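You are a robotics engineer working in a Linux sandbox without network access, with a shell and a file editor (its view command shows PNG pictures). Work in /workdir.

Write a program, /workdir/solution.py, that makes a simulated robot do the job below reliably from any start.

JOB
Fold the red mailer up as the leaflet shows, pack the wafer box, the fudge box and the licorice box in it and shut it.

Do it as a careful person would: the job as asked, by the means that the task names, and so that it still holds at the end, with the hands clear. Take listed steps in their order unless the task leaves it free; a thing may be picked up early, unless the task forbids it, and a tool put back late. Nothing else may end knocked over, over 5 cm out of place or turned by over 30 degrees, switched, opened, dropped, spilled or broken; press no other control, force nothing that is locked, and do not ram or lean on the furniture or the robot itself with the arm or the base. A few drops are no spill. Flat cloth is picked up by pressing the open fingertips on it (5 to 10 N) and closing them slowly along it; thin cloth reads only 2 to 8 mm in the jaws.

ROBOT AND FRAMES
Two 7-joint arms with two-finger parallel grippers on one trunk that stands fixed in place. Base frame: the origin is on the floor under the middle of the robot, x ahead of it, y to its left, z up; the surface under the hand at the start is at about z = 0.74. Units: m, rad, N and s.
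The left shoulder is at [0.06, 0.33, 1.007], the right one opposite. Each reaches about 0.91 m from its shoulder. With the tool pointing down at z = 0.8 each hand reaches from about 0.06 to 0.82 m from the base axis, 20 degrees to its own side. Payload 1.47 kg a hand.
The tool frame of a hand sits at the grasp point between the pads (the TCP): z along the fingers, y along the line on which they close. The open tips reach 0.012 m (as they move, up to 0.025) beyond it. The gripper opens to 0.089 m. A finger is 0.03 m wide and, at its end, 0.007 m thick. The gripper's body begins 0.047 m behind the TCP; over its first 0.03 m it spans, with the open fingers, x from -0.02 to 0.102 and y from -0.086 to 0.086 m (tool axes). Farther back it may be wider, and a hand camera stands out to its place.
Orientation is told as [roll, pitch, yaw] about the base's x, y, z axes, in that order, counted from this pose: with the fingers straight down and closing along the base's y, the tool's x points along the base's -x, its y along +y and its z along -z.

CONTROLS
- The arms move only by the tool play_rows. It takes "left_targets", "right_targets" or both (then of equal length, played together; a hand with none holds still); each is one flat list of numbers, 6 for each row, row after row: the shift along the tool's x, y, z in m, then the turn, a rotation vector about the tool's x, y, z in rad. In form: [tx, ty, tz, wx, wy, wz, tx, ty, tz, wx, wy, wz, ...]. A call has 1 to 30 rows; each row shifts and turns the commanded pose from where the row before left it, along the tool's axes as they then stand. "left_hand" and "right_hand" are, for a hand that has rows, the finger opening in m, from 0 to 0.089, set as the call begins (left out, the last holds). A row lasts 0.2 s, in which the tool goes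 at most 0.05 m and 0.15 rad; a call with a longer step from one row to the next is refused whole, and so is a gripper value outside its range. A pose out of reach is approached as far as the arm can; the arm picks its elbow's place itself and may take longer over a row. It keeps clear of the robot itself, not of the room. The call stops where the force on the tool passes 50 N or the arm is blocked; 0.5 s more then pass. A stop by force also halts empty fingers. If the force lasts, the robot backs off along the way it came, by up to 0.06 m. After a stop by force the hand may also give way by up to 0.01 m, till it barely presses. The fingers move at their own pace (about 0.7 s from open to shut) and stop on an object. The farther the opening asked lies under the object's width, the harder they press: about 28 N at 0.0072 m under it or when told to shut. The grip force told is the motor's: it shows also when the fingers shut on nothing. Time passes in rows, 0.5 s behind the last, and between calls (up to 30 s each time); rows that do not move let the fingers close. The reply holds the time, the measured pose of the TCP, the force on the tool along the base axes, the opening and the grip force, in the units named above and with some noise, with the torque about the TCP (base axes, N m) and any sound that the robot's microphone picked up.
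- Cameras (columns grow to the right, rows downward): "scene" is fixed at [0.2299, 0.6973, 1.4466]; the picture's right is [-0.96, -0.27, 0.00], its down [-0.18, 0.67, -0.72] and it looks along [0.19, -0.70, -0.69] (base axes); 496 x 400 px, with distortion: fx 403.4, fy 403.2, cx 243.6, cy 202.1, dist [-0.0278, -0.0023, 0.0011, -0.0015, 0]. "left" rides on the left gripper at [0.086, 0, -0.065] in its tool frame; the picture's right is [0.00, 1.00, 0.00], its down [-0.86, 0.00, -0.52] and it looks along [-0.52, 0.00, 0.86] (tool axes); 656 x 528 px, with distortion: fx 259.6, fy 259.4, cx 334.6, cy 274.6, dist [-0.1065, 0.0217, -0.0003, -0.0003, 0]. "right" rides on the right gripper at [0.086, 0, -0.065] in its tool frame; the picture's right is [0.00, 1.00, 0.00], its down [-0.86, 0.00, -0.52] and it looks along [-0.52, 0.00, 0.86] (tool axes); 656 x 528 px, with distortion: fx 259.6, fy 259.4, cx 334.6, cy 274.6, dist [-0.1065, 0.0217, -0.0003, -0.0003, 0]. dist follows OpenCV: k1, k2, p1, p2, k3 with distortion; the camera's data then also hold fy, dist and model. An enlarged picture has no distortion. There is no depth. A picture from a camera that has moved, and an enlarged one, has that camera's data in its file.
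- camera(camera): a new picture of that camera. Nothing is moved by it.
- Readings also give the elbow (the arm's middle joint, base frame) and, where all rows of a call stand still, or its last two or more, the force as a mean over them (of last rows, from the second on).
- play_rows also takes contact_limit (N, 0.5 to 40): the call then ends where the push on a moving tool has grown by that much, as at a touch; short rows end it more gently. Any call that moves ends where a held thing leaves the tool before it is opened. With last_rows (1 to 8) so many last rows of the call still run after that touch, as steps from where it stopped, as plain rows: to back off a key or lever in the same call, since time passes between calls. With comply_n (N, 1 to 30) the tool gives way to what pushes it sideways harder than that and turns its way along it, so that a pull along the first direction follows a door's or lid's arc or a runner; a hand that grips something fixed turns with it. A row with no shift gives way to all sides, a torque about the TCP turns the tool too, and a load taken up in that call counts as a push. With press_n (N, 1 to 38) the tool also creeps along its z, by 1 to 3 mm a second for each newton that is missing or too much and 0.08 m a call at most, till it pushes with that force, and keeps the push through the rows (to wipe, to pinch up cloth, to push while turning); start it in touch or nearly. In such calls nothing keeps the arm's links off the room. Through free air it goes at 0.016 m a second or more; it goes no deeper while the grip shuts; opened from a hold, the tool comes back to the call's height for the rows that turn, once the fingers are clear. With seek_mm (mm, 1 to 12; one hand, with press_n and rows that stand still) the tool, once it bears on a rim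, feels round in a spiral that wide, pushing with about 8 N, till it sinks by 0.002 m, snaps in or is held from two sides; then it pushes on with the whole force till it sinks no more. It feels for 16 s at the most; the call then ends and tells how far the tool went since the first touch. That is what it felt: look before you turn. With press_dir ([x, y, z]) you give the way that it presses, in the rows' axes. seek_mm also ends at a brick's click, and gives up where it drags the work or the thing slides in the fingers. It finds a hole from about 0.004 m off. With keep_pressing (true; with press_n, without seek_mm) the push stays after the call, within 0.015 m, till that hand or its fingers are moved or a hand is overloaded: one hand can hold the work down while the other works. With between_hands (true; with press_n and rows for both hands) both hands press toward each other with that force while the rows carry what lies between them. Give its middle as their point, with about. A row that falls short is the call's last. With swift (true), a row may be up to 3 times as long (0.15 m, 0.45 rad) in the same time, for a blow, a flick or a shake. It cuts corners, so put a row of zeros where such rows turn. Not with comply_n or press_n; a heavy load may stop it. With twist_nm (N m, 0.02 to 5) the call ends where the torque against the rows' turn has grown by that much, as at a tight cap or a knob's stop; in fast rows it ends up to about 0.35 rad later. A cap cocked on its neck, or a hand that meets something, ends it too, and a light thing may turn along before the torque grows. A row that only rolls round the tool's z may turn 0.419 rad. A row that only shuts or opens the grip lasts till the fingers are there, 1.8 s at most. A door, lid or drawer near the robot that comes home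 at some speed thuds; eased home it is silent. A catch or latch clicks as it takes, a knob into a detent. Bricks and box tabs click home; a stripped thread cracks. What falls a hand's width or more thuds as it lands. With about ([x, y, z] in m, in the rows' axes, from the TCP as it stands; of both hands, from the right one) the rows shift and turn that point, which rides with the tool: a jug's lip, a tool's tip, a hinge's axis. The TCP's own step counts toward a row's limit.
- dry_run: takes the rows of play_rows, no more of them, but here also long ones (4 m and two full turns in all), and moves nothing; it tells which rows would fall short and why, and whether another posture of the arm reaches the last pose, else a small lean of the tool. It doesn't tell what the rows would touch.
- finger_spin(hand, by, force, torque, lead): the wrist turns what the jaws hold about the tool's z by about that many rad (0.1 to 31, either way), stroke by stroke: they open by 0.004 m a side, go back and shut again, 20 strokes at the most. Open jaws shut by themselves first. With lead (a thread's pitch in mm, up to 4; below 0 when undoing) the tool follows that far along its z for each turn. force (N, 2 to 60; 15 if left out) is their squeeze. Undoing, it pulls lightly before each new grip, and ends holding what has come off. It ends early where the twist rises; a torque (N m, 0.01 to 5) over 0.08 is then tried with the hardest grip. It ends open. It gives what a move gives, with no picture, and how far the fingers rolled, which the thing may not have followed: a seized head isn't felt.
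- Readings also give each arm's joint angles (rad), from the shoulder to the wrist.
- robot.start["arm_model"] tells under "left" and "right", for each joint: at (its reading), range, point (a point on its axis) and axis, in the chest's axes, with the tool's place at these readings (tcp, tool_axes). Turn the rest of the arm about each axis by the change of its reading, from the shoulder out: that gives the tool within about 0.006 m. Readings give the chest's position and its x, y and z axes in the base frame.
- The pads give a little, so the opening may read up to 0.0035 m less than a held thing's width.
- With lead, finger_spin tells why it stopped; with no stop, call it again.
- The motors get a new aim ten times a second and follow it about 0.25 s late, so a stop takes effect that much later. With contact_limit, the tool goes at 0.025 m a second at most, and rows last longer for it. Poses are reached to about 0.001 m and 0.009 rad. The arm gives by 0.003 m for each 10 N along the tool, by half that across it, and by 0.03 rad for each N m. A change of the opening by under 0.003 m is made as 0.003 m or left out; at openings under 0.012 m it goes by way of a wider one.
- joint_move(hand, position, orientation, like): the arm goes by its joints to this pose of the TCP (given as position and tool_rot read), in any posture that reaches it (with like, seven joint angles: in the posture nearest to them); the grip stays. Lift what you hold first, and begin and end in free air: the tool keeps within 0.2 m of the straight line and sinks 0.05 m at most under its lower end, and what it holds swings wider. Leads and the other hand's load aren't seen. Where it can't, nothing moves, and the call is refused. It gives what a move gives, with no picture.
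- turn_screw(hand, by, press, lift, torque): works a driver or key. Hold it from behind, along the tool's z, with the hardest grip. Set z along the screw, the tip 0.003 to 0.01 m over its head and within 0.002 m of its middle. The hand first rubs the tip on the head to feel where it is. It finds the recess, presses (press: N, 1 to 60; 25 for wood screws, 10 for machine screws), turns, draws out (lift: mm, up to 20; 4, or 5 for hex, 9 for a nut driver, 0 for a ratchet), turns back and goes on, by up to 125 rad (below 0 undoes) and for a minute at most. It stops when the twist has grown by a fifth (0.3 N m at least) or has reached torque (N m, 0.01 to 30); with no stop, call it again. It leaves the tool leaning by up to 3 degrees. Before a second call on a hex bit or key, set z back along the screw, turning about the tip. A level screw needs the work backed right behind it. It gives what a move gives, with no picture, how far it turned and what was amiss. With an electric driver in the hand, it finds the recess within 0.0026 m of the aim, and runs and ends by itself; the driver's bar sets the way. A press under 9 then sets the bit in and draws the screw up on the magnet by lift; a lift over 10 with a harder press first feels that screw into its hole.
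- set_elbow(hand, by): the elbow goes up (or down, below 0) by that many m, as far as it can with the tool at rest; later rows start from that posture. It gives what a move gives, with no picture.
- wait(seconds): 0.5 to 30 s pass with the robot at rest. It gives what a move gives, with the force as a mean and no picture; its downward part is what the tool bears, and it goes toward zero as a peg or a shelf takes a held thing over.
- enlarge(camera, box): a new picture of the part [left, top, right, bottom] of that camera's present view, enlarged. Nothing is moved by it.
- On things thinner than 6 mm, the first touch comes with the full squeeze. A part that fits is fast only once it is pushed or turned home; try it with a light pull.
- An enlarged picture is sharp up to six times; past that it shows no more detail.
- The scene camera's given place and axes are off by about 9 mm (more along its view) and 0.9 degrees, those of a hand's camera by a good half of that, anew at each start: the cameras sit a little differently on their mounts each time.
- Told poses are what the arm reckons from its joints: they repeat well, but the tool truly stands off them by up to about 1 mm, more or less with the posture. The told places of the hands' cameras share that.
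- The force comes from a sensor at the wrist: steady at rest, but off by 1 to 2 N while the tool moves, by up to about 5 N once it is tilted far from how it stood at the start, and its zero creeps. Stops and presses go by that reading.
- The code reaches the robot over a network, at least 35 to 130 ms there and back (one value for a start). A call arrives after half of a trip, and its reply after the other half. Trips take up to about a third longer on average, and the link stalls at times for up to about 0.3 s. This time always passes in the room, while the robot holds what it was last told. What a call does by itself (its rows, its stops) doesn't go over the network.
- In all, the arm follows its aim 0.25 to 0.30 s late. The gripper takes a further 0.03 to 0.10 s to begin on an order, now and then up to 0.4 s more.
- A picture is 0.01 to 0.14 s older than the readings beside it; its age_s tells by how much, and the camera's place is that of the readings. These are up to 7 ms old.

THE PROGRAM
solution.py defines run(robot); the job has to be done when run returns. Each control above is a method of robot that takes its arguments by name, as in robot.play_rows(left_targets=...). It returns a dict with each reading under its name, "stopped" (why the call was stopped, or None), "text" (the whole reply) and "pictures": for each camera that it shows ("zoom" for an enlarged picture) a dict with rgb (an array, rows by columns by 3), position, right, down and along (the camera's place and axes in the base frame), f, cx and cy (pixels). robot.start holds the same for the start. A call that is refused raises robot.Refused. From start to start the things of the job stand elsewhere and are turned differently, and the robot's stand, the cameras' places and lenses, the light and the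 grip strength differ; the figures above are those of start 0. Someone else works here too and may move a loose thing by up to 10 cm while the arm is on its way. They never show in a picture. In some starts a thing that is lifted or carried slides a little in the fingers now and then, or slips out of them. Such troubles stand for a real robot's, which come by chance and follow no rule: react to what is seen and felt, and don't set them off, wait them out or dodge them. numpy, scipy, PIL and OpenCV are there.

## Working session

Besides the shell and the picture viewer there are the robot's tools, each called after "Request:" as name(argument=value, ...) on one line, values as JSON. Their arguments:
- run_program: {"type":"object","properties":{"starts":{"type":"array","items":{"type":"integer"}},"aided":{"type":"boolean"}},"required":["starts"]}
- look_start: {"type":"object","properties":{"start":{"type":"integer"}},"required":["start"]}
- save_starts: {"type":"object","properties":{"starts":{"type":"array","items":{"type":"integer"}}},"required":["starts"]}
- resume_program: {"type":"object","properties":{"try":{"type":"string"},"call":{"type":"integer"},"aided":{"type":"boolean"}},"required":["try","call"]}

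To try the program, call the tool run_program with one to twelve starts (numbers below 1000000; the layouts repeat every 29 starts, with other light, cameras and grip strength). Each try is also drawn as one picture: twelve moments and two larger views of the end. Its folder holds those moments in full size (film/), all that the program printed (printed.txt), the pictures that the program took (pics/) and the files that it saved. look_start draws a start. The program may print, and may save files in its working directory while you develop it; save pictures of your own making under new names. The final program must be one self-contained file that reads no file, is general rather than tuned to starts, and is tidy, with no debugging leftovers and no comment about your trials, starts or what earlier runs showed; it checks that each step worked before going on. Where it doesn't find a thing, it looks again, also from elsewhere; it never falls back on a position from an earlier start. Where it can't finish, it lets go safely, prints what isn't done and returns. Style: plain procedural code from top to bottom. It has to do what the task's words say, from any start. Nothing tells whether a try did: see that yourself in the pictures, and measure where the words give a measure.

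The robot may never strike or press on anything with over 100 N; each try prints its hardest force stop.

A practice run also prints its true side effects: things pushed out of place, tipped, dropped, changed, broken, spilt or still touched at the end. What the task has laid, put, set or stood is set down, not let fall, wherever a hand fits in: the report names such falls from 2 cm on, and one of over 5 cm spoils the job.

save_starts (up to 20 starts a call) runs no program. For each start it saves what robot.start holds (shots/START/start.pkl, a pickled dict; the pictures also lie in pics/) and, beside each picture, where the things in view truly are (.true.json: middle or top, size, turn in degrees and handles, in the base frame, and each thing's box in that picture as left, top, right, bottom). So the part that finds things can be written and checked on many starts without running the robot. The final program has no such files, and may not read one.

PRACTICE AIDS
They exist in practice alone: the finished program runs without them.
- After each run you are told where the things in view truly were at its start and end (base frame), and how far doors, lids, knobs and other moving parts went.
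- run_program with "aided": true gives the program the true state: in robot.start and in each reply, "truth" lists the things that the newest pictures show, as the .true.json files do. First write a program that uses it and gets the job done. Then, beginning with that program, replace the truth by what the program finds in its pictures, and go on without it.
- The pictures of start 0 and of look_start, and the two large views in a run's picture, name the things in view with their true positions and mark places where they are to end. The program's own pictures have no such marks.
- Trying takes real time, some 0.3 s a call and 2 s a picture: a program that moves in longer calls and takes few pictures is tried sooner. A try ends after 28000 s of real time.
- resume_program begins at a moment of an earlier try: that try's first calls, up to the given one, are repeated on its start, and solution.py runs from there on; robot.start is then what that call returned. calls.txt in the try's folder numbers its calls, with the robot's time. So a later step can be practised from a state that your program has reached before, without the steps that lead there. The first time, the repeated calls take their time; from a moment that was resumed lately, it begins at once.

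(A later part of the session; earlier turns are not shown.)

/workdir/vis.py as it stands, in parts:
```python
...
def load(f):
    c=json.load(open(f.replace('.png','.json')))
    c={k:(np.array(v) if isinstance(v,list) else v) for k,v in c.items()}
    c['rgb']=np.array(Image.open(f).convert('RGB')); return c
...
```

View /workdir/tmp/m.png

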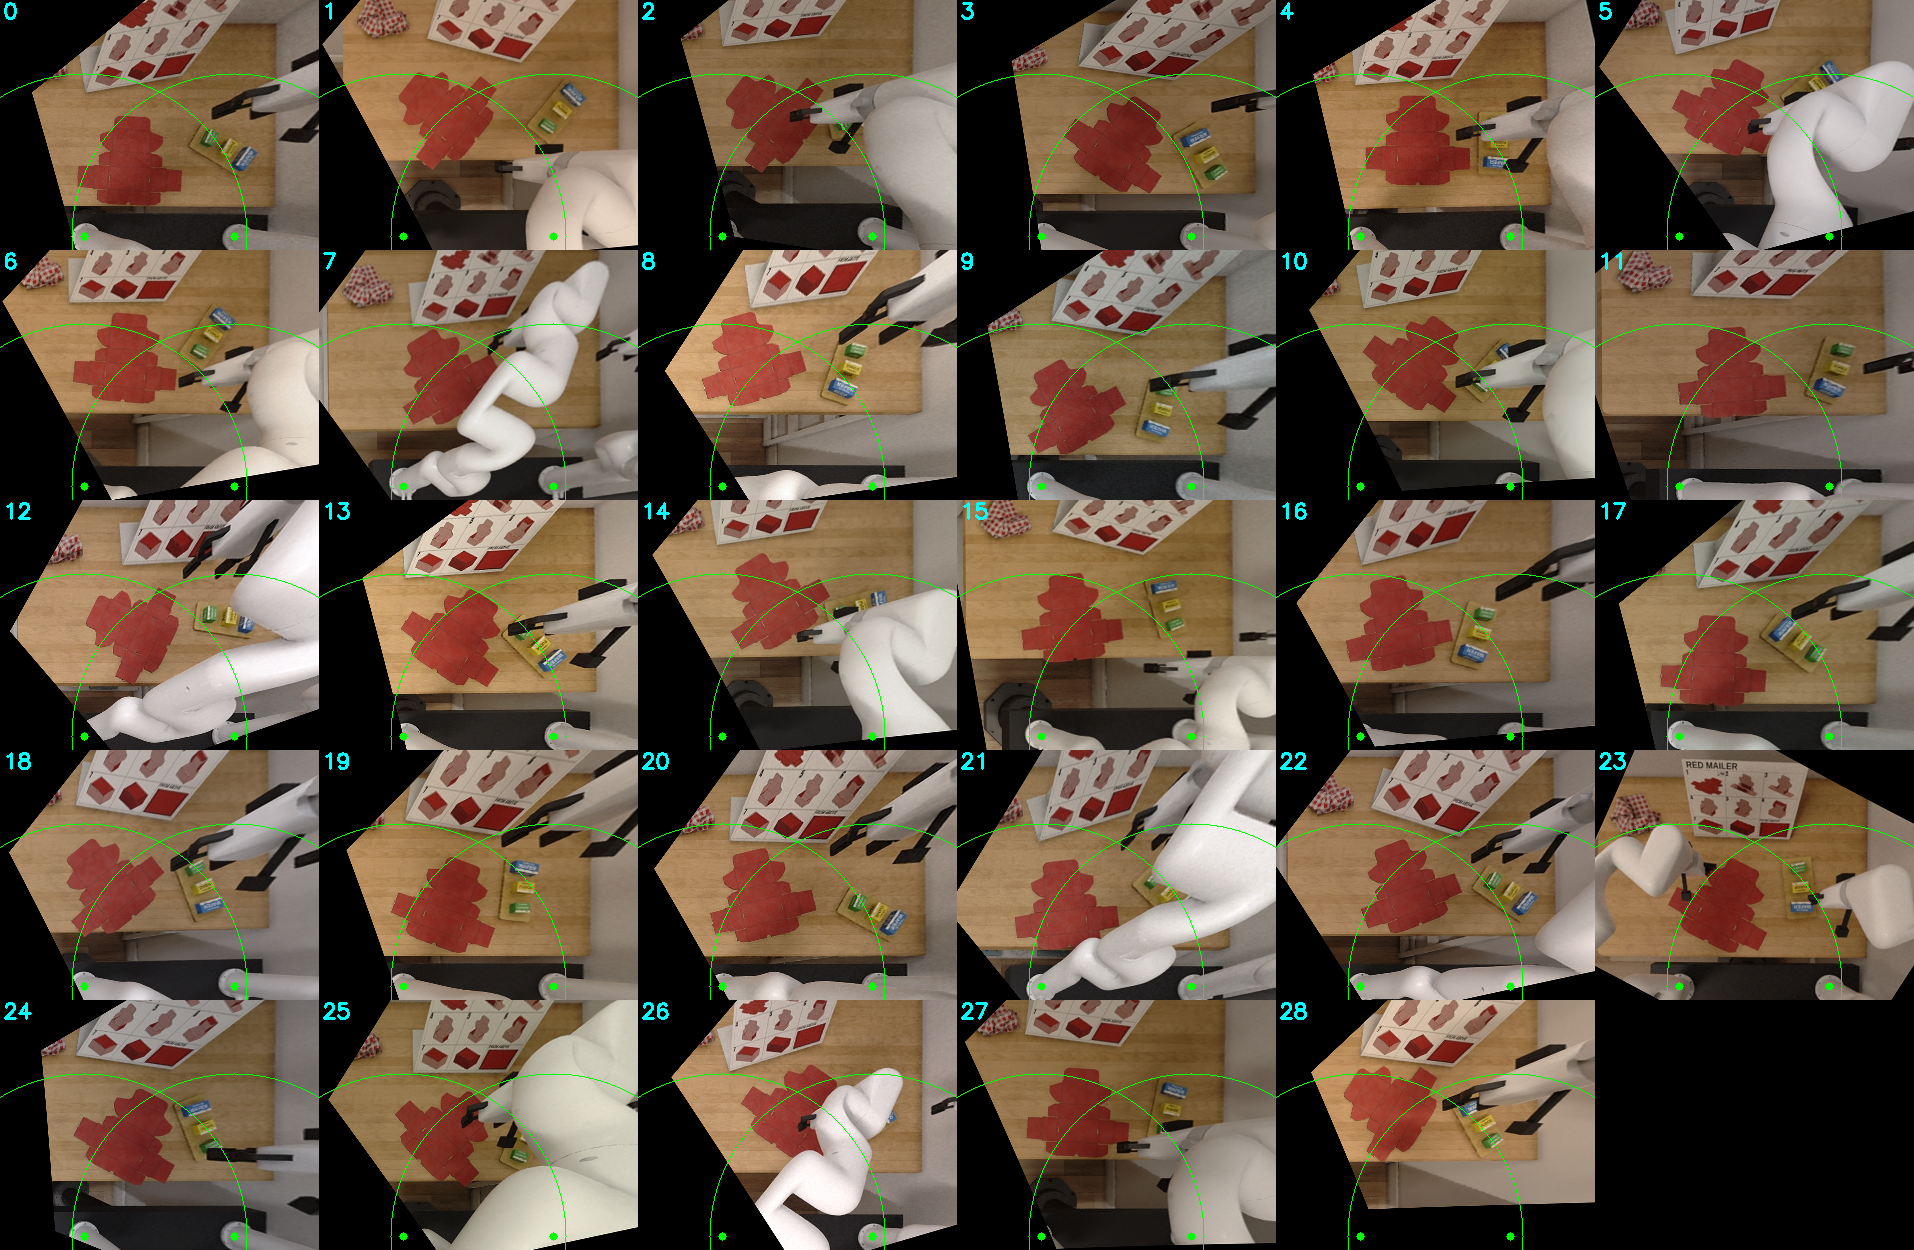

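```bash
cd /workdir
cat > geo.py <<'EOF'
import numpy as np, cv2
from scipy.spatial.transform import Rotation as Rot
def rv(v): return Rot.from_rotvec(v).as_matrix()
R0=np.diag([-1.,1,-1])
def ori(yaw,lean_u=0,lean_v=0):
    return rv(np.radians([-lean_v,lean_u,0.]))@rv([0,0,np.radians(yaw)])@R0
def sym(p): return p+[(u,-v) for u,v in p[::-1]]
PAN={'base':(None,None,None,[(-51.5,-93.4),(51.5,-93.4),(51.5,93.4),(-51.5,93.4)]),
 'front':('base',(-51.5,0),(0,1),sym([(-51.5,89.9),(-114,89.9)])),
 'back':('base',(51.5,0),(0,-1),sym([(51.5,89.9),(114.6,89.9)])),
 'lid':('back',(114.6,0),(0,-1),sym([(114.6,82.1),(214.5,82.1)])),
 'tuck':('lid',(214.5,0),(0,-1),sym([(214.5,77),(252,77),(264,71),(270,57)]))}
for n,s in (('L',1),('R',-1)):
    m=lambda p:[(u,s*v) for u,v in p]
    ear=[(54.5,89.9),(54.5,132),(58,135),(97,135),(110,112),(112,89.9)]
    PAN['bear'+n]=('back',(0,s*89.9),(s,0),m(ear))
    PAN['fear'+n]=('front',(0,s*89.9),(s,0),m([(-u,v) for u,v in ear]))
    PAN['wing'+n]=('lid',(0,s*82.1),(s,0),m([(117,82.1),(124,100),(140,119),(165,137),(192,137),(211,82.1)]))
    PAN['outer'+n]=('base',(0,s*93.4),(s,0),m([(-53,93.4),(53,93.4),(53,156.4),(-53,156.4)]))
    PAN['top'+n]=('outer'+n,(0,s*156.4),(s,0),m([(-50,156.4),(50,156.4),(50,163.2),(-50,163.2)]))
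    PAN['inner'+n]=('top'+n,(0,s*163.2),(s,0),m([(-49.5,163.2),(49.5,163.2),(46,224),(-46,224)]))
def frames(A):
    F={'base':(np.eye(3),np.array([0,0,1.5]))}
    for k,(par,piv,ax,_) in PAN.items():
        if par is None: continue
        R,t=F[par]; Q=rv(np.radians(A.get(k,0))*np.array([*ax,0.])); p=np.array([*piv,0.])
        F[k]=(R@Q,t+R@(p-Q@p))
    return F
def boxpts(x,y,z,st=3.):
    g=[np.linspace(a,b,max(2,int(abs(b-a)/st)+1)) for a,b in (x,y,z)]
    P=np.stack(np.meshgrid(*g,indexing='ij'),-1); m=np.zeros(P.shape[:3],bool)
    m[[0,-1]]=True; m[:,[0,-1]]=True; m[:,:,[0,-1]]=True
    return P[m]
def seg(a,b,hx,r):
    n=int(np.linalg.norm(np.subtract(a,b))/3)+2
    return np.vstack([boxpts((-hx,hx),(-r,r),(-r,r),5)+[0,*(np.array(a)+(np.subtract(b,a))*t)] for t in np.linspace(0,1,n)])
def tiplen(g): return np.interp(g,[0,20,50,65,89],[24.2,25.0,22.8,19.7,12])
def gripper(g=0):
    T=tiplen(g); parts={}
    el=np.array([np.interp(g,[0,45,89],[50,70,86]),np.interp(g,[0,45,89],[-36,-49,-66])])
    pad=np.vstack([boxpts((-15.4,15.4),(g/2,g/2+6),(T-38,T),2),boxpts((-9,9),(g/2+6,g/2+13),(T-38,T-9),2)])
    link=np.vstack([seg((g/2+10,T-44),(g/2+29,T-60),13,5),seg((g/2+29,T-60),el+[-5,-4],7,4),seg((g/2+9,T-44),(g/4+15,-50),14,5)])
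    parts['pad']=np.vstack([pad,pad*[1,-1,1]]); parts['link']=np.vstack([link,link*[1,-1,1]])
    b=[]
    for z in np.arange(-45,-290,-4.):
        hx=np.interp(z,[-150,-45],[37,24]); hy=np.interp(z,[-150,-100,-45],[40,50,51])
        t=np.linspace(0,2*np.pi,60); e=0.5 if z>-150 else 1
        b.append(np.c_[hx*np.sign(np.cos(t))*abs(np.cos(t))**e,hy*np.sign(np.sin(t))*abs(np.sin(t))**e,z+0*t])
    b.append(boxpts((-20,20),(-46,46),(-46,-45),5))
    parts['body']=np.vstack(b); parts['block']=boxpts((-57,-33),(-15,15),(-116,-80),4)
    c=boxpts((-13,13),(-15,15),(-13,13),4)@rv([0,-0.545,0]).T+[89.5,0,-80.5]
    st=np.array([[35+45*t,y,-122+30*t+dz] for t in np.linspace(0,1,14) for y in(-6,6) for dz in (-5,5)])
    parts['cam']=np.vstack([c,st])
    return parts
_G={}
def hand(p,O,g=0,t=None):
    if g not in _G: _G[g]=gripper(g)
    t=np.array([0,0,tiplen(g)]) if t is None else np.array(t)
    return {k:(P-t)@O.T+p for k,P in _G[g].items()}
def pdist(P,poly):
    poly=np.array(poly,float); a=poly; b=np.roll(poly,-1,0); d=b-a
    w=P[:,None,:2]-a; t=np.clip((w*d).sum(-1)/(d*d).sum(-1),0,1)
    e=np.linalg.norm(w-t[...,None]*d,axis=-1).min(1); cr=d[:,0]*w[...,1]-d[:,1]*w[...,0]
    e[(cr>=0).all(1)|(cr<=0).all(1)]=0
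    return np.hypot(e,np.maximum(abs(P[:,2])-1.5,0))
def clear(H,A,lim=15):
    F=frames(A); out={}
    for k,(R,t) in F.items():
        for n,P in H.items():
            d=pdist((P-t)@R,PAN[k][3]).min()
            if d<lim: out[n+'-'+k]=round(float(d),1)
    for n,P in H.items():
        if P[:,2].min()<lim: out[n+'-table']=round(float(P[:,2].min()),1)
    return out
def gap(H1,H2):
    from scipy.spatial import cKDTree
    return round(float(cKDTree(np.vstack(list(H1.values()))).query(np.vstack(list(H2.values())))[0].min()),1)
def draw(hands,A,s=1.3):
    F=frames(A); ims=[]
    for ex,ey,o in (([0,-1,0],[0,0,-1],(260,270)),([1,0,0],[0,0,-1],(220,270))):
        im=np.full((int(290*s),int(520*s),3),255,np.uint8); M=np.array([ex,ey]).T
        for H,c in zip(hands,((0,0,200),(0,140,0))):
            for x,y in ((np.vstack(list(H.values()))@M+o)*s).astype(int):
                if 0<=x<im.shape[1] and 0<=y<im.shape[0]: im[y,x]=c
        for k,(R,t) in F.items():
            P=np.c_[np.array(PAN[k][3]),np.zeros(len(PAN[k][3]))]@R.T+t
            cv2.polylines(im,[((P@M+o)*s).astype(np.int32)],True,(220,0,0),1)
        ims.append(im)
    return np.hstack(ims)
EOF
cat > lib.py <<'EOF'
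import numpy as np, cv2, json, pickle, time
from scipy.spatial.transform import Rotation as Rot
from PIL import Image
np.set_printoptions(precision=3, suppress=True, linewidth=200)
R0 = np.diag([-1.0, 1.0, -1.0])
TIP=24.2; ZT=0.740
def rot_of(rpy): return Rot.from_euler('xyz', rpy).as_matrix() @ R0
def rpy_of(R): return Rot.from_matrix(R @ R0.T).as_euler('xyz')
def rv(v): return Rot.from_rotvec(v).as_matrix()
def rvec(R): return Rot.from_matrix(R).as_rotvec()
S={}
def init(robot):
    S['robot']=robot; S['st']=robot.start
    if 'left_position' not in S['st']: S['st']=robot.wait(seconds=0.5)
    for h in ('left','right'): S[h]=meas(h)
def meas(h): return np.array(S['st'][h+'_position']), rot_of(S['st'][h+'_tool_rot'])
def rows_for(pose, poses):
    p,R=pose; out=[]
    for q,Q in poses:
        out+=list(R.T@(q-p))+list(rvec(R.T@Q)); p,R=q,Q
    return [float(x) for x in out]
def interp(a,b,n):
    w=rvec(a[1].T@b[1])
    return [(a[0]+(b[0]-a[0])*(i+1)/n, a[1]@rv(w*(i+1)/n)) for i in range(n)]
def extra(r):
    return [l for l in r['text'].split('\n') if not l.startswith(('t: ','left_','right_','chest ','left joints allow','right joints allow'))]
def move(h,poses,step=30,turn=0.12,grip=None,**opts):
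    fine=[]; cur=S[h]
    for nxt in poses:
        n=int(max(1,np.ceil(np.linalg.norm(nxt[0]-cur[0])*1000/step),np.ceil(np.linalg.norm(rvec(cur[1].T@nxt[1]))/turn)))
        fine+=interp(cur,nxt,n); cur=nxt
    for i in range(0,len(fine),30):
        kw=dict(opts); kw[h+'_targets']=rows_for(S[h],fine[i:i+30])
        if grip is not None: kw[h+'_hand']=grip/1000
        r=S['robot'].play_rows(**kw); S['st']=r; S[h]=fine[i:i+30][-1]
        e=extra(r)
        if e and not (r['stopped'] and 'as much as was asked' in r['stopped'] and len(e)==1): print('TEXT',' / '.join(e)[:400])
        if r['stopped'] or 'press_n' in opts: S[h]=meas(h)
        elif np.linalg.norm(meas(h)[0]-S[h][0])>0.015 or 'out of reach' in r['text']: raise RuntimeError('SHORT %s %s %s'%(h,(meas(h)[0]-S[h][0])*1000,r[h+'_joint angles']))
        if r['stopped']: break
    return r
def wait(s=0.5):
    S['st']=S['robot'].wait(seconds=s); return S['st']
def hold(h,n=20,rows=8,**kw):
    r=S['robot'].play_rows(**{h+'_targets':[0.]*6*rows},press_n=n,keep_pressing=True,press_dir=[float(x) for x in S[h][1].T@[0,0,-1]],**kw); S['st']=r; S[h]=meas(h)
    if extra(r): print('HOLD',extra(r))
# ---- kinematics (zero pose of the arms)
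def chain(h):
    s=1 if h=='right' else -1; y=-0.33*s
    pts=np.array([[.06,y,1.007],[.06,y,1.007],[.06,y,1.3],[.1125,y,1.3],[.035,y,1.6425],[.035,y,1.6425],[-.041,y,1.7395]])
    ax=np.array([[0,0,s],[0,1,0]]*3+[[0,0,s]],float)
    return pts,ax,np.array([-.041,y,1.8893]),np.diag([-1.,-1,1])
def fk(h,q):
    pts,ax,tcp,Rt=chain(h); R=np.eye(3); t=np.zeros(3); P=[];A=[]
    for i in range(7):
        P.append(R@pts[i]+t); A.append(R@ax[i]); Q=rv(ax[i]*q[i]); t=t+R@(pts[i]-Q@pts[i]); R=R@Q
    return np.array(P),np.array(A),R@tcp+t,R@Rt
def ik(h,p,R,q3=0.0):
    s=1 if h=='right' else -1; w=p-R[:,2]*0.247
    q=np.array([s*np.arctan2(w[1]+0.33*s,w[0]-0.06),0.2,q3,2.1,0,0.9,0]); free=[0,1,3,4,5,6]
    Q=fk(h,q)[3]; d=Q.T@R; q[6]=s*np.arctan2(d[1,0]-d[0,1],d[0,0]+d[1,1])
    for k in range(80):
        P,A,t,Q=fk(h,q); e=np.r_[p-t,0.3*rvec(R@Q.T)]
        if np.linalg.norm(e)<1e-4: break
        J=np.vstack([np.cross(A,t-P).T,0.3*A.T])[:,free]
        dq=J.T@np.linalg.solve(J@J.T+4e-4*np.eye(6),e); q[free]+=dq*min(1,0.3/np.abs(dq).max())
    q[6]=(q[6]+np.pi)%(2*np.pi)-np.pi
    return q,np.linalg.norm(e)
def jump(h,pose,q3=0.0):
    q,e=ik(h,*pose,q3)
    r=S['robot'].joint_move(hand=h,position=[float(x) for x in pose[0]],orientation=[float(x) for x in rpy_of(pose[1])],like=[float(x) for x in np.clip(q,-3.0,3.0)]); S['st']=r; S[h]=meas(h)
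    if extra(r) or np.abs(q-r[h+'_joint angles']).max()>0.3: print('JUMP',h,q,r[h+'_joint angles'],extra(r))
# ---- mailer frame, mm
def ori(yaw,lean_u=0,lean_v=0):
    return rv(np.radians([-lean_v,lean_u,0.]))@rv([0,0,np.radians(yaw)])@R0
def tip(u,v,z,O,t=(0,0,TIP)):
    R=S['M']@O
    return (S['o']+(S['M']@np.array([u,v,z])-R@np.array(t))/1000,R)
def tip_now(h,t=(0,0,TIP)):
    p,R=meas(h); return S['M'].T@((p-S['o'])*1000+R@np.array(t))
def force(h): return S['M'].T@np.array(S['st'][h+'_ft_force'])
def shift(h,du=0,dv=0,dz=0): return (S[h][0]+S['M']@np.array([du,dv,dz])/1000,S[h][1])
# ---- truth aids
def truth(r=None):
    return {t['name'].replace('red mailer ',''):t for t in (r or S['st']).get('truth',[])}
SHORTN=lambda k:k.replace('left ','L').replace('right ','R').replace(' wall','').replace('wall ','').replace(' ','')
def angles(r=None): return {SHORTN(k):t['now'] for k,t in truth(r).items() if 'now' in t}
def snap(cam='scene'):
    r=S['robot'].camera(camera=cam); S['pic']=r; S['st']['truth']=r.get('truth',[]); return r
def frame_from_truth():
    T=truth(); m=T['red mailer']; c=np.array(m['centre']); a=np.radians(m['yaw']+90); num=0; den=0
    R=rv([0,0,a])
    for k,(u,v) in {'front wall':(-51.5,0),'back wall':(51.5,0),'left outer wall':(0,93.4),'right outer wall':(0,-93.4)}.items():
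        if k in T:
            d=R.T@(np.array(T[k]['pivot'])-c)*1000; num+=u*d[1]-v*d[0]; den+=u*u+v*v
    a+=num/(den+12000)
    S['o']=np.array([c[0],c[1],ZT]); S['M']=rv([0,0,a]); print('frame',S['o'],round(np.degrees(a),1))
def rep(tag,h,t=(0,0,TIP)):
    A=angles(); m=truth().get('red mailer')
    mm=(S['M'].T@(np.array(m['centre'])-S['o'])*1000).round(0) if m else None
    print(tag,tip_now(h,t).round(1),'FL',force('left').round(1),'FR',force('right').round(1),' '.join('%s=%g'%(k,v) for k,v in sorted(A.items()) if abs(v)>0.9),mm,m and (m['yaw'],m['tilt']))
EOF
python3 - <<'EOF'
from lib import *
import pickle
st=pickle.load(open('shots/4/start.pkl','rb'))
for h in ('left','right'):
    P,A,t,R=fk(h,st[h+'_joint angles']); print(t,st[h+'_position'],rpy_of(R))
S['M']=np.eye(3)
for o in ((0.40,0.12),(0.40,0.22),(0.52,0.12),(0.52,0.22)):
    S['o']=np.array([*o,ZT]); print(o)
    for n,h,p in (('holdR','right',tip(25,-45,3,ori(90,0,-20))),('holdL','left',tip(0,45,3,ori(-90,0,20))),('front0','left',tip(-130,50,1,ori(0))),('front180','left',tip(-130,50,1,ori(180))),('tuckside','left',tip(240,92,1,ori(-90))),('tuckside','left',tip(240,92,1,ori(90))),('flapL','left',tip(20,240,1,ori(-90))),('flapL35','left',tip(20,220,15,ori(90,0,35))),('flapR','right',tip(20,-240,1,ori(90))),('flapR35','right',tip(20,-220,15,ori(-90,0,-35)))):
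        q,e=ik(h,*p); print('  ',n,q.round(2),round(e,4))
EOF
```

```text
[0.454 0.092 1.013] [0.4535, 0.0915, 1.0129] [-0.001 -0.     0.002]
[ 0.447 -0.29   1.026] [0.4473, -0.2904, 1.0262] [-0.     0.004  0.002]
(0.4, 0.12)
   holdR [0.8  0.45 0.   2.15 0.72 0.37 1.72] 0.0001
   holdL [0.36 0.11 0.   2.63 0.89 0.43 1.12] 0.0
   front0 [ 0.65 -0.2   0.    2.98 -0.    0.36 -2.49] 0.0001
   front180 [ 0.65 -0.2   0.    2.98 -0.    0.36  0.65] 0.0001
   tuckside [ 0.2   0.67  0.    1.71 -0.    0.77  1.77] 0.0
   tuckside [ 0.2   0.67  0.    1.71 -0.    0.77 -1.37] 0.0
   flapL [-0.08  0.08  0.    2.64 -0.    0.41  1.49] 0.0
   flapL35 [-0.34  0.21  0.    2.46  0.78  0.87 -2.55] 0.0001
   flapR [0.53 0.22 0.   2.45 0.   0.47 2.1 ] 0.0
   flapR35 [ 0.37  0.2   0.    2.49  1.27  0.59 -2.34] 0.0
(0.4, 0.22)
   holdR [0.91 0.63 0.   1.87 0.54 0.42 2.01] 0.0
   holdL [0.05 0.06 0.   2.67 0.76 0.52 0.94] 0.0
   front0 [ 0.28 -0.38  0.    3.13 -0.    0.39 -2.86] 0.0
   front180 [ 0.28 -0.38  0.    3.13  0.    0.39  0.28] 0.0
   tuckside [ 0.03  0.63  0.    1.77 -0.    0.74  1.6 ] 0.0001
   tuckside [ 0.03  0.63  0.    1.77 -0.    0.74 -1.54] 0.0001
   flapL [-0.35  0.14  0.    2.57  0.    0.43  1.22] 0.0001
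   flapL35 [-0.58  0.32  0.    2.28  0.61  1.   -2.61] 0.0
   flapR [0.71 0.36 0.   2.23 0.   0.55 2.28] 0.0
   flapR35 [ 0.62  0.31  0.    2.35  1.39  0.5  -2.22] 0.0
(0.52, 0.12)
   holdR [0.63 0.68 0.   1.75 0.54 0.57 1.76] 0.0
   holdL [0.24 0.38 0.   2.22 0.68 0.56 1.23] 0.0
   front0 [ 0.45  0.1   0.    2.63 -0.    0.42 -2.69] 0.0
   front180 [0.45 0.1  0.   2.63 0.   0.42 0.45] 0.0
   tuckside [ 0.17  1.15  0.    0.83 -0.    1.16  1.74] 0.0
   tuckside [ 0.17  1.15  0.    0.83  0.    1.16 -1.4 ] 0.0
   flapL [-0.06  0.38  0.    2.2  -0.    0.56  1.51] 0.0
   flapL35 [-0.27  0.48  0.    2.04  0.74  0.96 -2.39] 0.0
   flapR [ 0.41  0.48  0.    2.02 -0.    0.63  1.98] 0.0
   flapR35 [ 0.26  0.47  0.    2.09  1.04  0.7  -2.17] 0.0
(0.52, 0.22)
   holdR [0.74 0.87 0.   1.43 0.43 0.65 2.  ] 0.0001
   holdL [0.02 0.35 0.   2.25 0.62 0.63 1.07] 0.0
   front0 [ 0.18  0.02  0.    2.73 -0.    0.39 -2.96] 0.0
   front180 [0.18 0.02 0.   2.73 0.   0.39 0.18] 0.0
   tuckside [0.03 1.08 0.   0.95 0.   1.1  1.6 ] 0.0001
   tuckside [ 0.03  1.08  0.    0.95 -0.    1.1  -1.55] 0.0001
   flapL [-0.26  0.42  0.    2.14 -0.    0.59  1.31] 0.0
   flapL35 [-0.47  0.58  0.    1.87  0.62  1.09 -2.44] 0.0
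   flapR [ 0.57  0.61  0.    1.81 -0.    0.72  2.14] 0.0
   flapR35 [ 0.46  0.55  0.    1.98  1.09  0.62 -2.03] 0.0001
```

```bash
cd /workdir && ls && cat lib.py
```

```text
geo.py
kin.py
lib.py
lib0.py
mont.py
pics
runs
shots
solution.py
start0
tmp
vis.py
import numpy as np, cv2, json, pickle, time
from scipy.spatial.transform import Rotation as Rot
from PIL import Image
np.set_printoptions(precision=3, suppress=True, linewidth=200)
R0 = np.diag([-1.0, 1.0, -1.0])
TIP=24.2; ZT=0.740
def rot_of(rpy): return Rot.from_euler('xyz', rpy).as_matrix() @ R0
def rpy_of(R): return Rot.from_matrix(R @ R0.T).as_euler('xyz')
def rv(v): return Rot.from_rotvec(v).as_matrix()
def rvec(R): return Rot.from_matrix(R).as_rotvec()
S={}
def init(robot):
    S['robot']=robot; S['st']=robot.start
    if 'left_position' not in S['st']: S['st']=robot.wait(seconds=0.5)
    for h in ('left','right'): S[h]=meas(h)
def meas(h): return np.array(S['st'][h+'_position']), rot_of(S['st'][h+'_tool_rot'])
def rows_for(pose, poses):
    p,R=pose; out=[]
    for q,Q in poses:
        out+=list(R.T@(q-p))+list(rvec(R.T@Q)); p,R=q,Q
    return [float(x) for x in out]
def interp(a,b,n):
    w=rvec(a[1].T@b[1])
    return [(a[0]+(b[0]-a[0])*(i+1)/n, a[1]@rv(w*(i+1)/n)) for i in range(n)]
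def extra(r):
    return [l for l in r['text'].split('\n') if not l.startswith(('t: ','left_','right_','chest ','left joints allow','right joints allow'))]
def move(h,poses,step=30,turn=0.12,grip=None,**opts):
    fine=[]; cur=S[h]
    for nxt in poses:
        n=int(max(1,np.ceil(np.linalg.norm(nxt[0]-cur[0])*1000/step),np.ceil(np.linalg.norm(rvec(cur[1].T@nxt[1]))/turn)))
        fine+=interp(cur,nxt,n); cur=nxt
    for i in range(0,len(fine),30):
        kw=dict(opts); kw[h+'_targets']=rows_for(S[h],fine[i:i+30])
        if grip is not None: kw[h+'_hand']=grip/1000
        r=S['robot'].play_rows(**kw); S['st']=r; S[h]=fine[i:i+30][-1]
        e=extra(r)
        if e and not (r['stopped'] and 'as much as was asked' in r['stopped'] and len(e)==1): print('TEXT',' / '.join(e)[:400])
        if r['stopped'] or 'press_n' in opts: S[h]=meas(h)
        elif np.linalg.norm(meas(h)[0]-S[h][0])>0.015 or 'out of reach' in r['text']: raise RuntimeError('SHORT %s %s %s'%(h,(meas(h)[0]-S[h][0])*1000,r[h+'_joint angles']))
        if r['stopped']: break
    return r
def wait(s=0.5):
    S['st']=S['robot'].wait(seconds=s); return S['st']
def hold(h,n=20,rows=8,**kw):
    r=S['robot'].play_rows(**{h+'_targets':[0.]*6*rows},press_n=n,keep_pressing=True,press_dir=[float(x) for x in S[h][1].T@[0,0,-1]],**kw); S['st']=r; S[h]=meas(h)
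    if extra(r): print('HOLD',extra(r))
# ---- kinematics (zero pose of the arms)
def chain(h):
    s=1 if h=='right' else -1; y=-0.33*s
    pts=np.array([[.06,y,1.007],[.06,y,1.007],[.06,y,1.3],[.1125,y,1.3],[.035,y,1.6425],[.035,y,1.6425],[-.041,y,1.7395]])
    ax=np.array([[0,0,s],[0,1,0]]*3+[[0,0,s]],float)
    return pts,ax,np.array([-.041,y,1.8893]),np.diag([-1.,-1,1])
def fk(h,q):
    pts,ax,tcp,Rt=chain(h); R=np.eye(3); t=np.zeros(3); P=[];A=[]
    for i in range(7):
        P.append(R@pts[i]+t); A.append(R@ax[i]); Q=rv(ax[i]*q[i]); t=t+R@(pts[i]-Q@pts[i]); R=R@Q
    return np.array(P),np.array(A),R@tcp+t,R@Rt
def ik(h,p,R,q3=0.0):
    s=1 if h=='right' else -1; w=p-R[:,2]*0.247
    q=np.array([s*np.arctan2(w[1]+0.33*s,w[0]-0.06),0.2,q3,2.1,0,0.9,0]); free=[0,1,3,4,5,6]
    Q=fk(h,q)[3]; d=Q.T@R; q[6]=s*np.arctan2(d[1,0]-d[0,1],d[0,0]+d[1,1])
    for k in range(80):
        P,A,t,Q=fk(h,q); e=np.r_[p-t,0.3*rvec(R@Q.T)]
        if np.linalg.norm(e)<1e-4: break
        J=np.vstack([np.cross(A,t-P).T,0.3*A.T])[:,free]
        dq=J.T@np.linalg.solve(J@J.T+4e-4*np.eye(6),e); q[free]+=dq*min(1,0.3/np.abs(dq).max())
    q[6]=(q[6]+np.pi)%(2*np.pi)-np.pi
    return q,np.linalg.norm(e)
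def jump(h,pose,q3=0.0):
    q,e=ik(h,*pose,q3)
    r=S['robot'].joint_move(hand=h,position=[float(x) for x in pose[0]],orientation=[float(x) for x in rpy_of(pose[1])],like=[float(x) for x in np.clip(q,-3.0,3.0)]); S['st']=r; S[h]=meas(h)
    if extra(r) or np.abs(q-r[h+'_joint angles']).max()>0.3: print('JUMP',h,q,r[h+'_joint angles'],extra(r))
# ---- mailer frame, mm
def ori(yaw,lean_u=0,lean_v=0):
    return rv(np.radians([-lean_v,lean_u,0.]))@rv([0,0,np.radians(yaw)])@R0
def tip(u,v,z,O,t=(0,0,TIP)):
    R=S['M']@O
    return (S['o']+(S['M']@np.array([u,v,z])-R@np.array(t))/1000,R)
def tip_now(h,t=(0,0,TIP)):
    p,R=meas(h); return S['M'].T@((p-S['o'])*1000+R@np.array(t))
def force(h): return S['M'].T@np.array(S['st'][h+'_ft_force'])
def shift(h,du=0,dv=0,dz=0): return (S[h][0]+S['M']@np.array([du,dv,dz])/1000,S[h][1])
# ---- truth aids
def truth(r=None):
    return {t['name'].replace('red mailer ',''):t for t in (r or S['st']).get('truth',[])}
SHORTN=lambda k:k.replace('left ','L').replace('right ','R').replace(' wall','').replace('wall ','').replace(' ','')
def angles(r=None): return {SHORTN(k):t['now'] for k,t in truth(r).items() if 'now' in t}
def snap(cam='scene'):
    r=S['robot'].camera(camera=cam); S['pic']=r; S['st']['truth']=r.get('truth',[]); return r
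def frame_from_truth():
    T=truth(); m=T['red mailer']; c=np.array(m['centre']); a=np.radians(m['yaw']+90); num=0; den=0
    R=rv([0,0,a])
    for k,(u,v) in {'front wall':(-51.5,0),'back wall':(51.5,0),'left outer wall':(0,93.4),'right outer wall':(0,-93.4)}.items():
        if k in T:
            d=R.T@(np.array(T[k]['pivot'])-c)*1000; num+=u*d[1]-v*d[0]; den+=u*u+v*v
    a+=num/(den+12000)
    S['o']=np.array([c[0],c[1],ZT]); S['M']=rv([0,0,a]); print('frame',S['o'],round(np.degrees(a),1))
def rep(tag,h,t=(0,0,TIP)):
    A=angles(); m=truth().get('red mailer')
    mm=(S['M'].T@(np.array(m['centre'])-S['o'])*1000).round(0) if m else None
    print(tag,tip_now(h,t).round(1),'FL',force('left').round(1),'FR',force('right').round(1),' '.join('%s=%g'%(k,v) for k,v in sorted(A.items()) if abs(v)>0.9),mm,m and (m['yaw'],m['tilt']))
```

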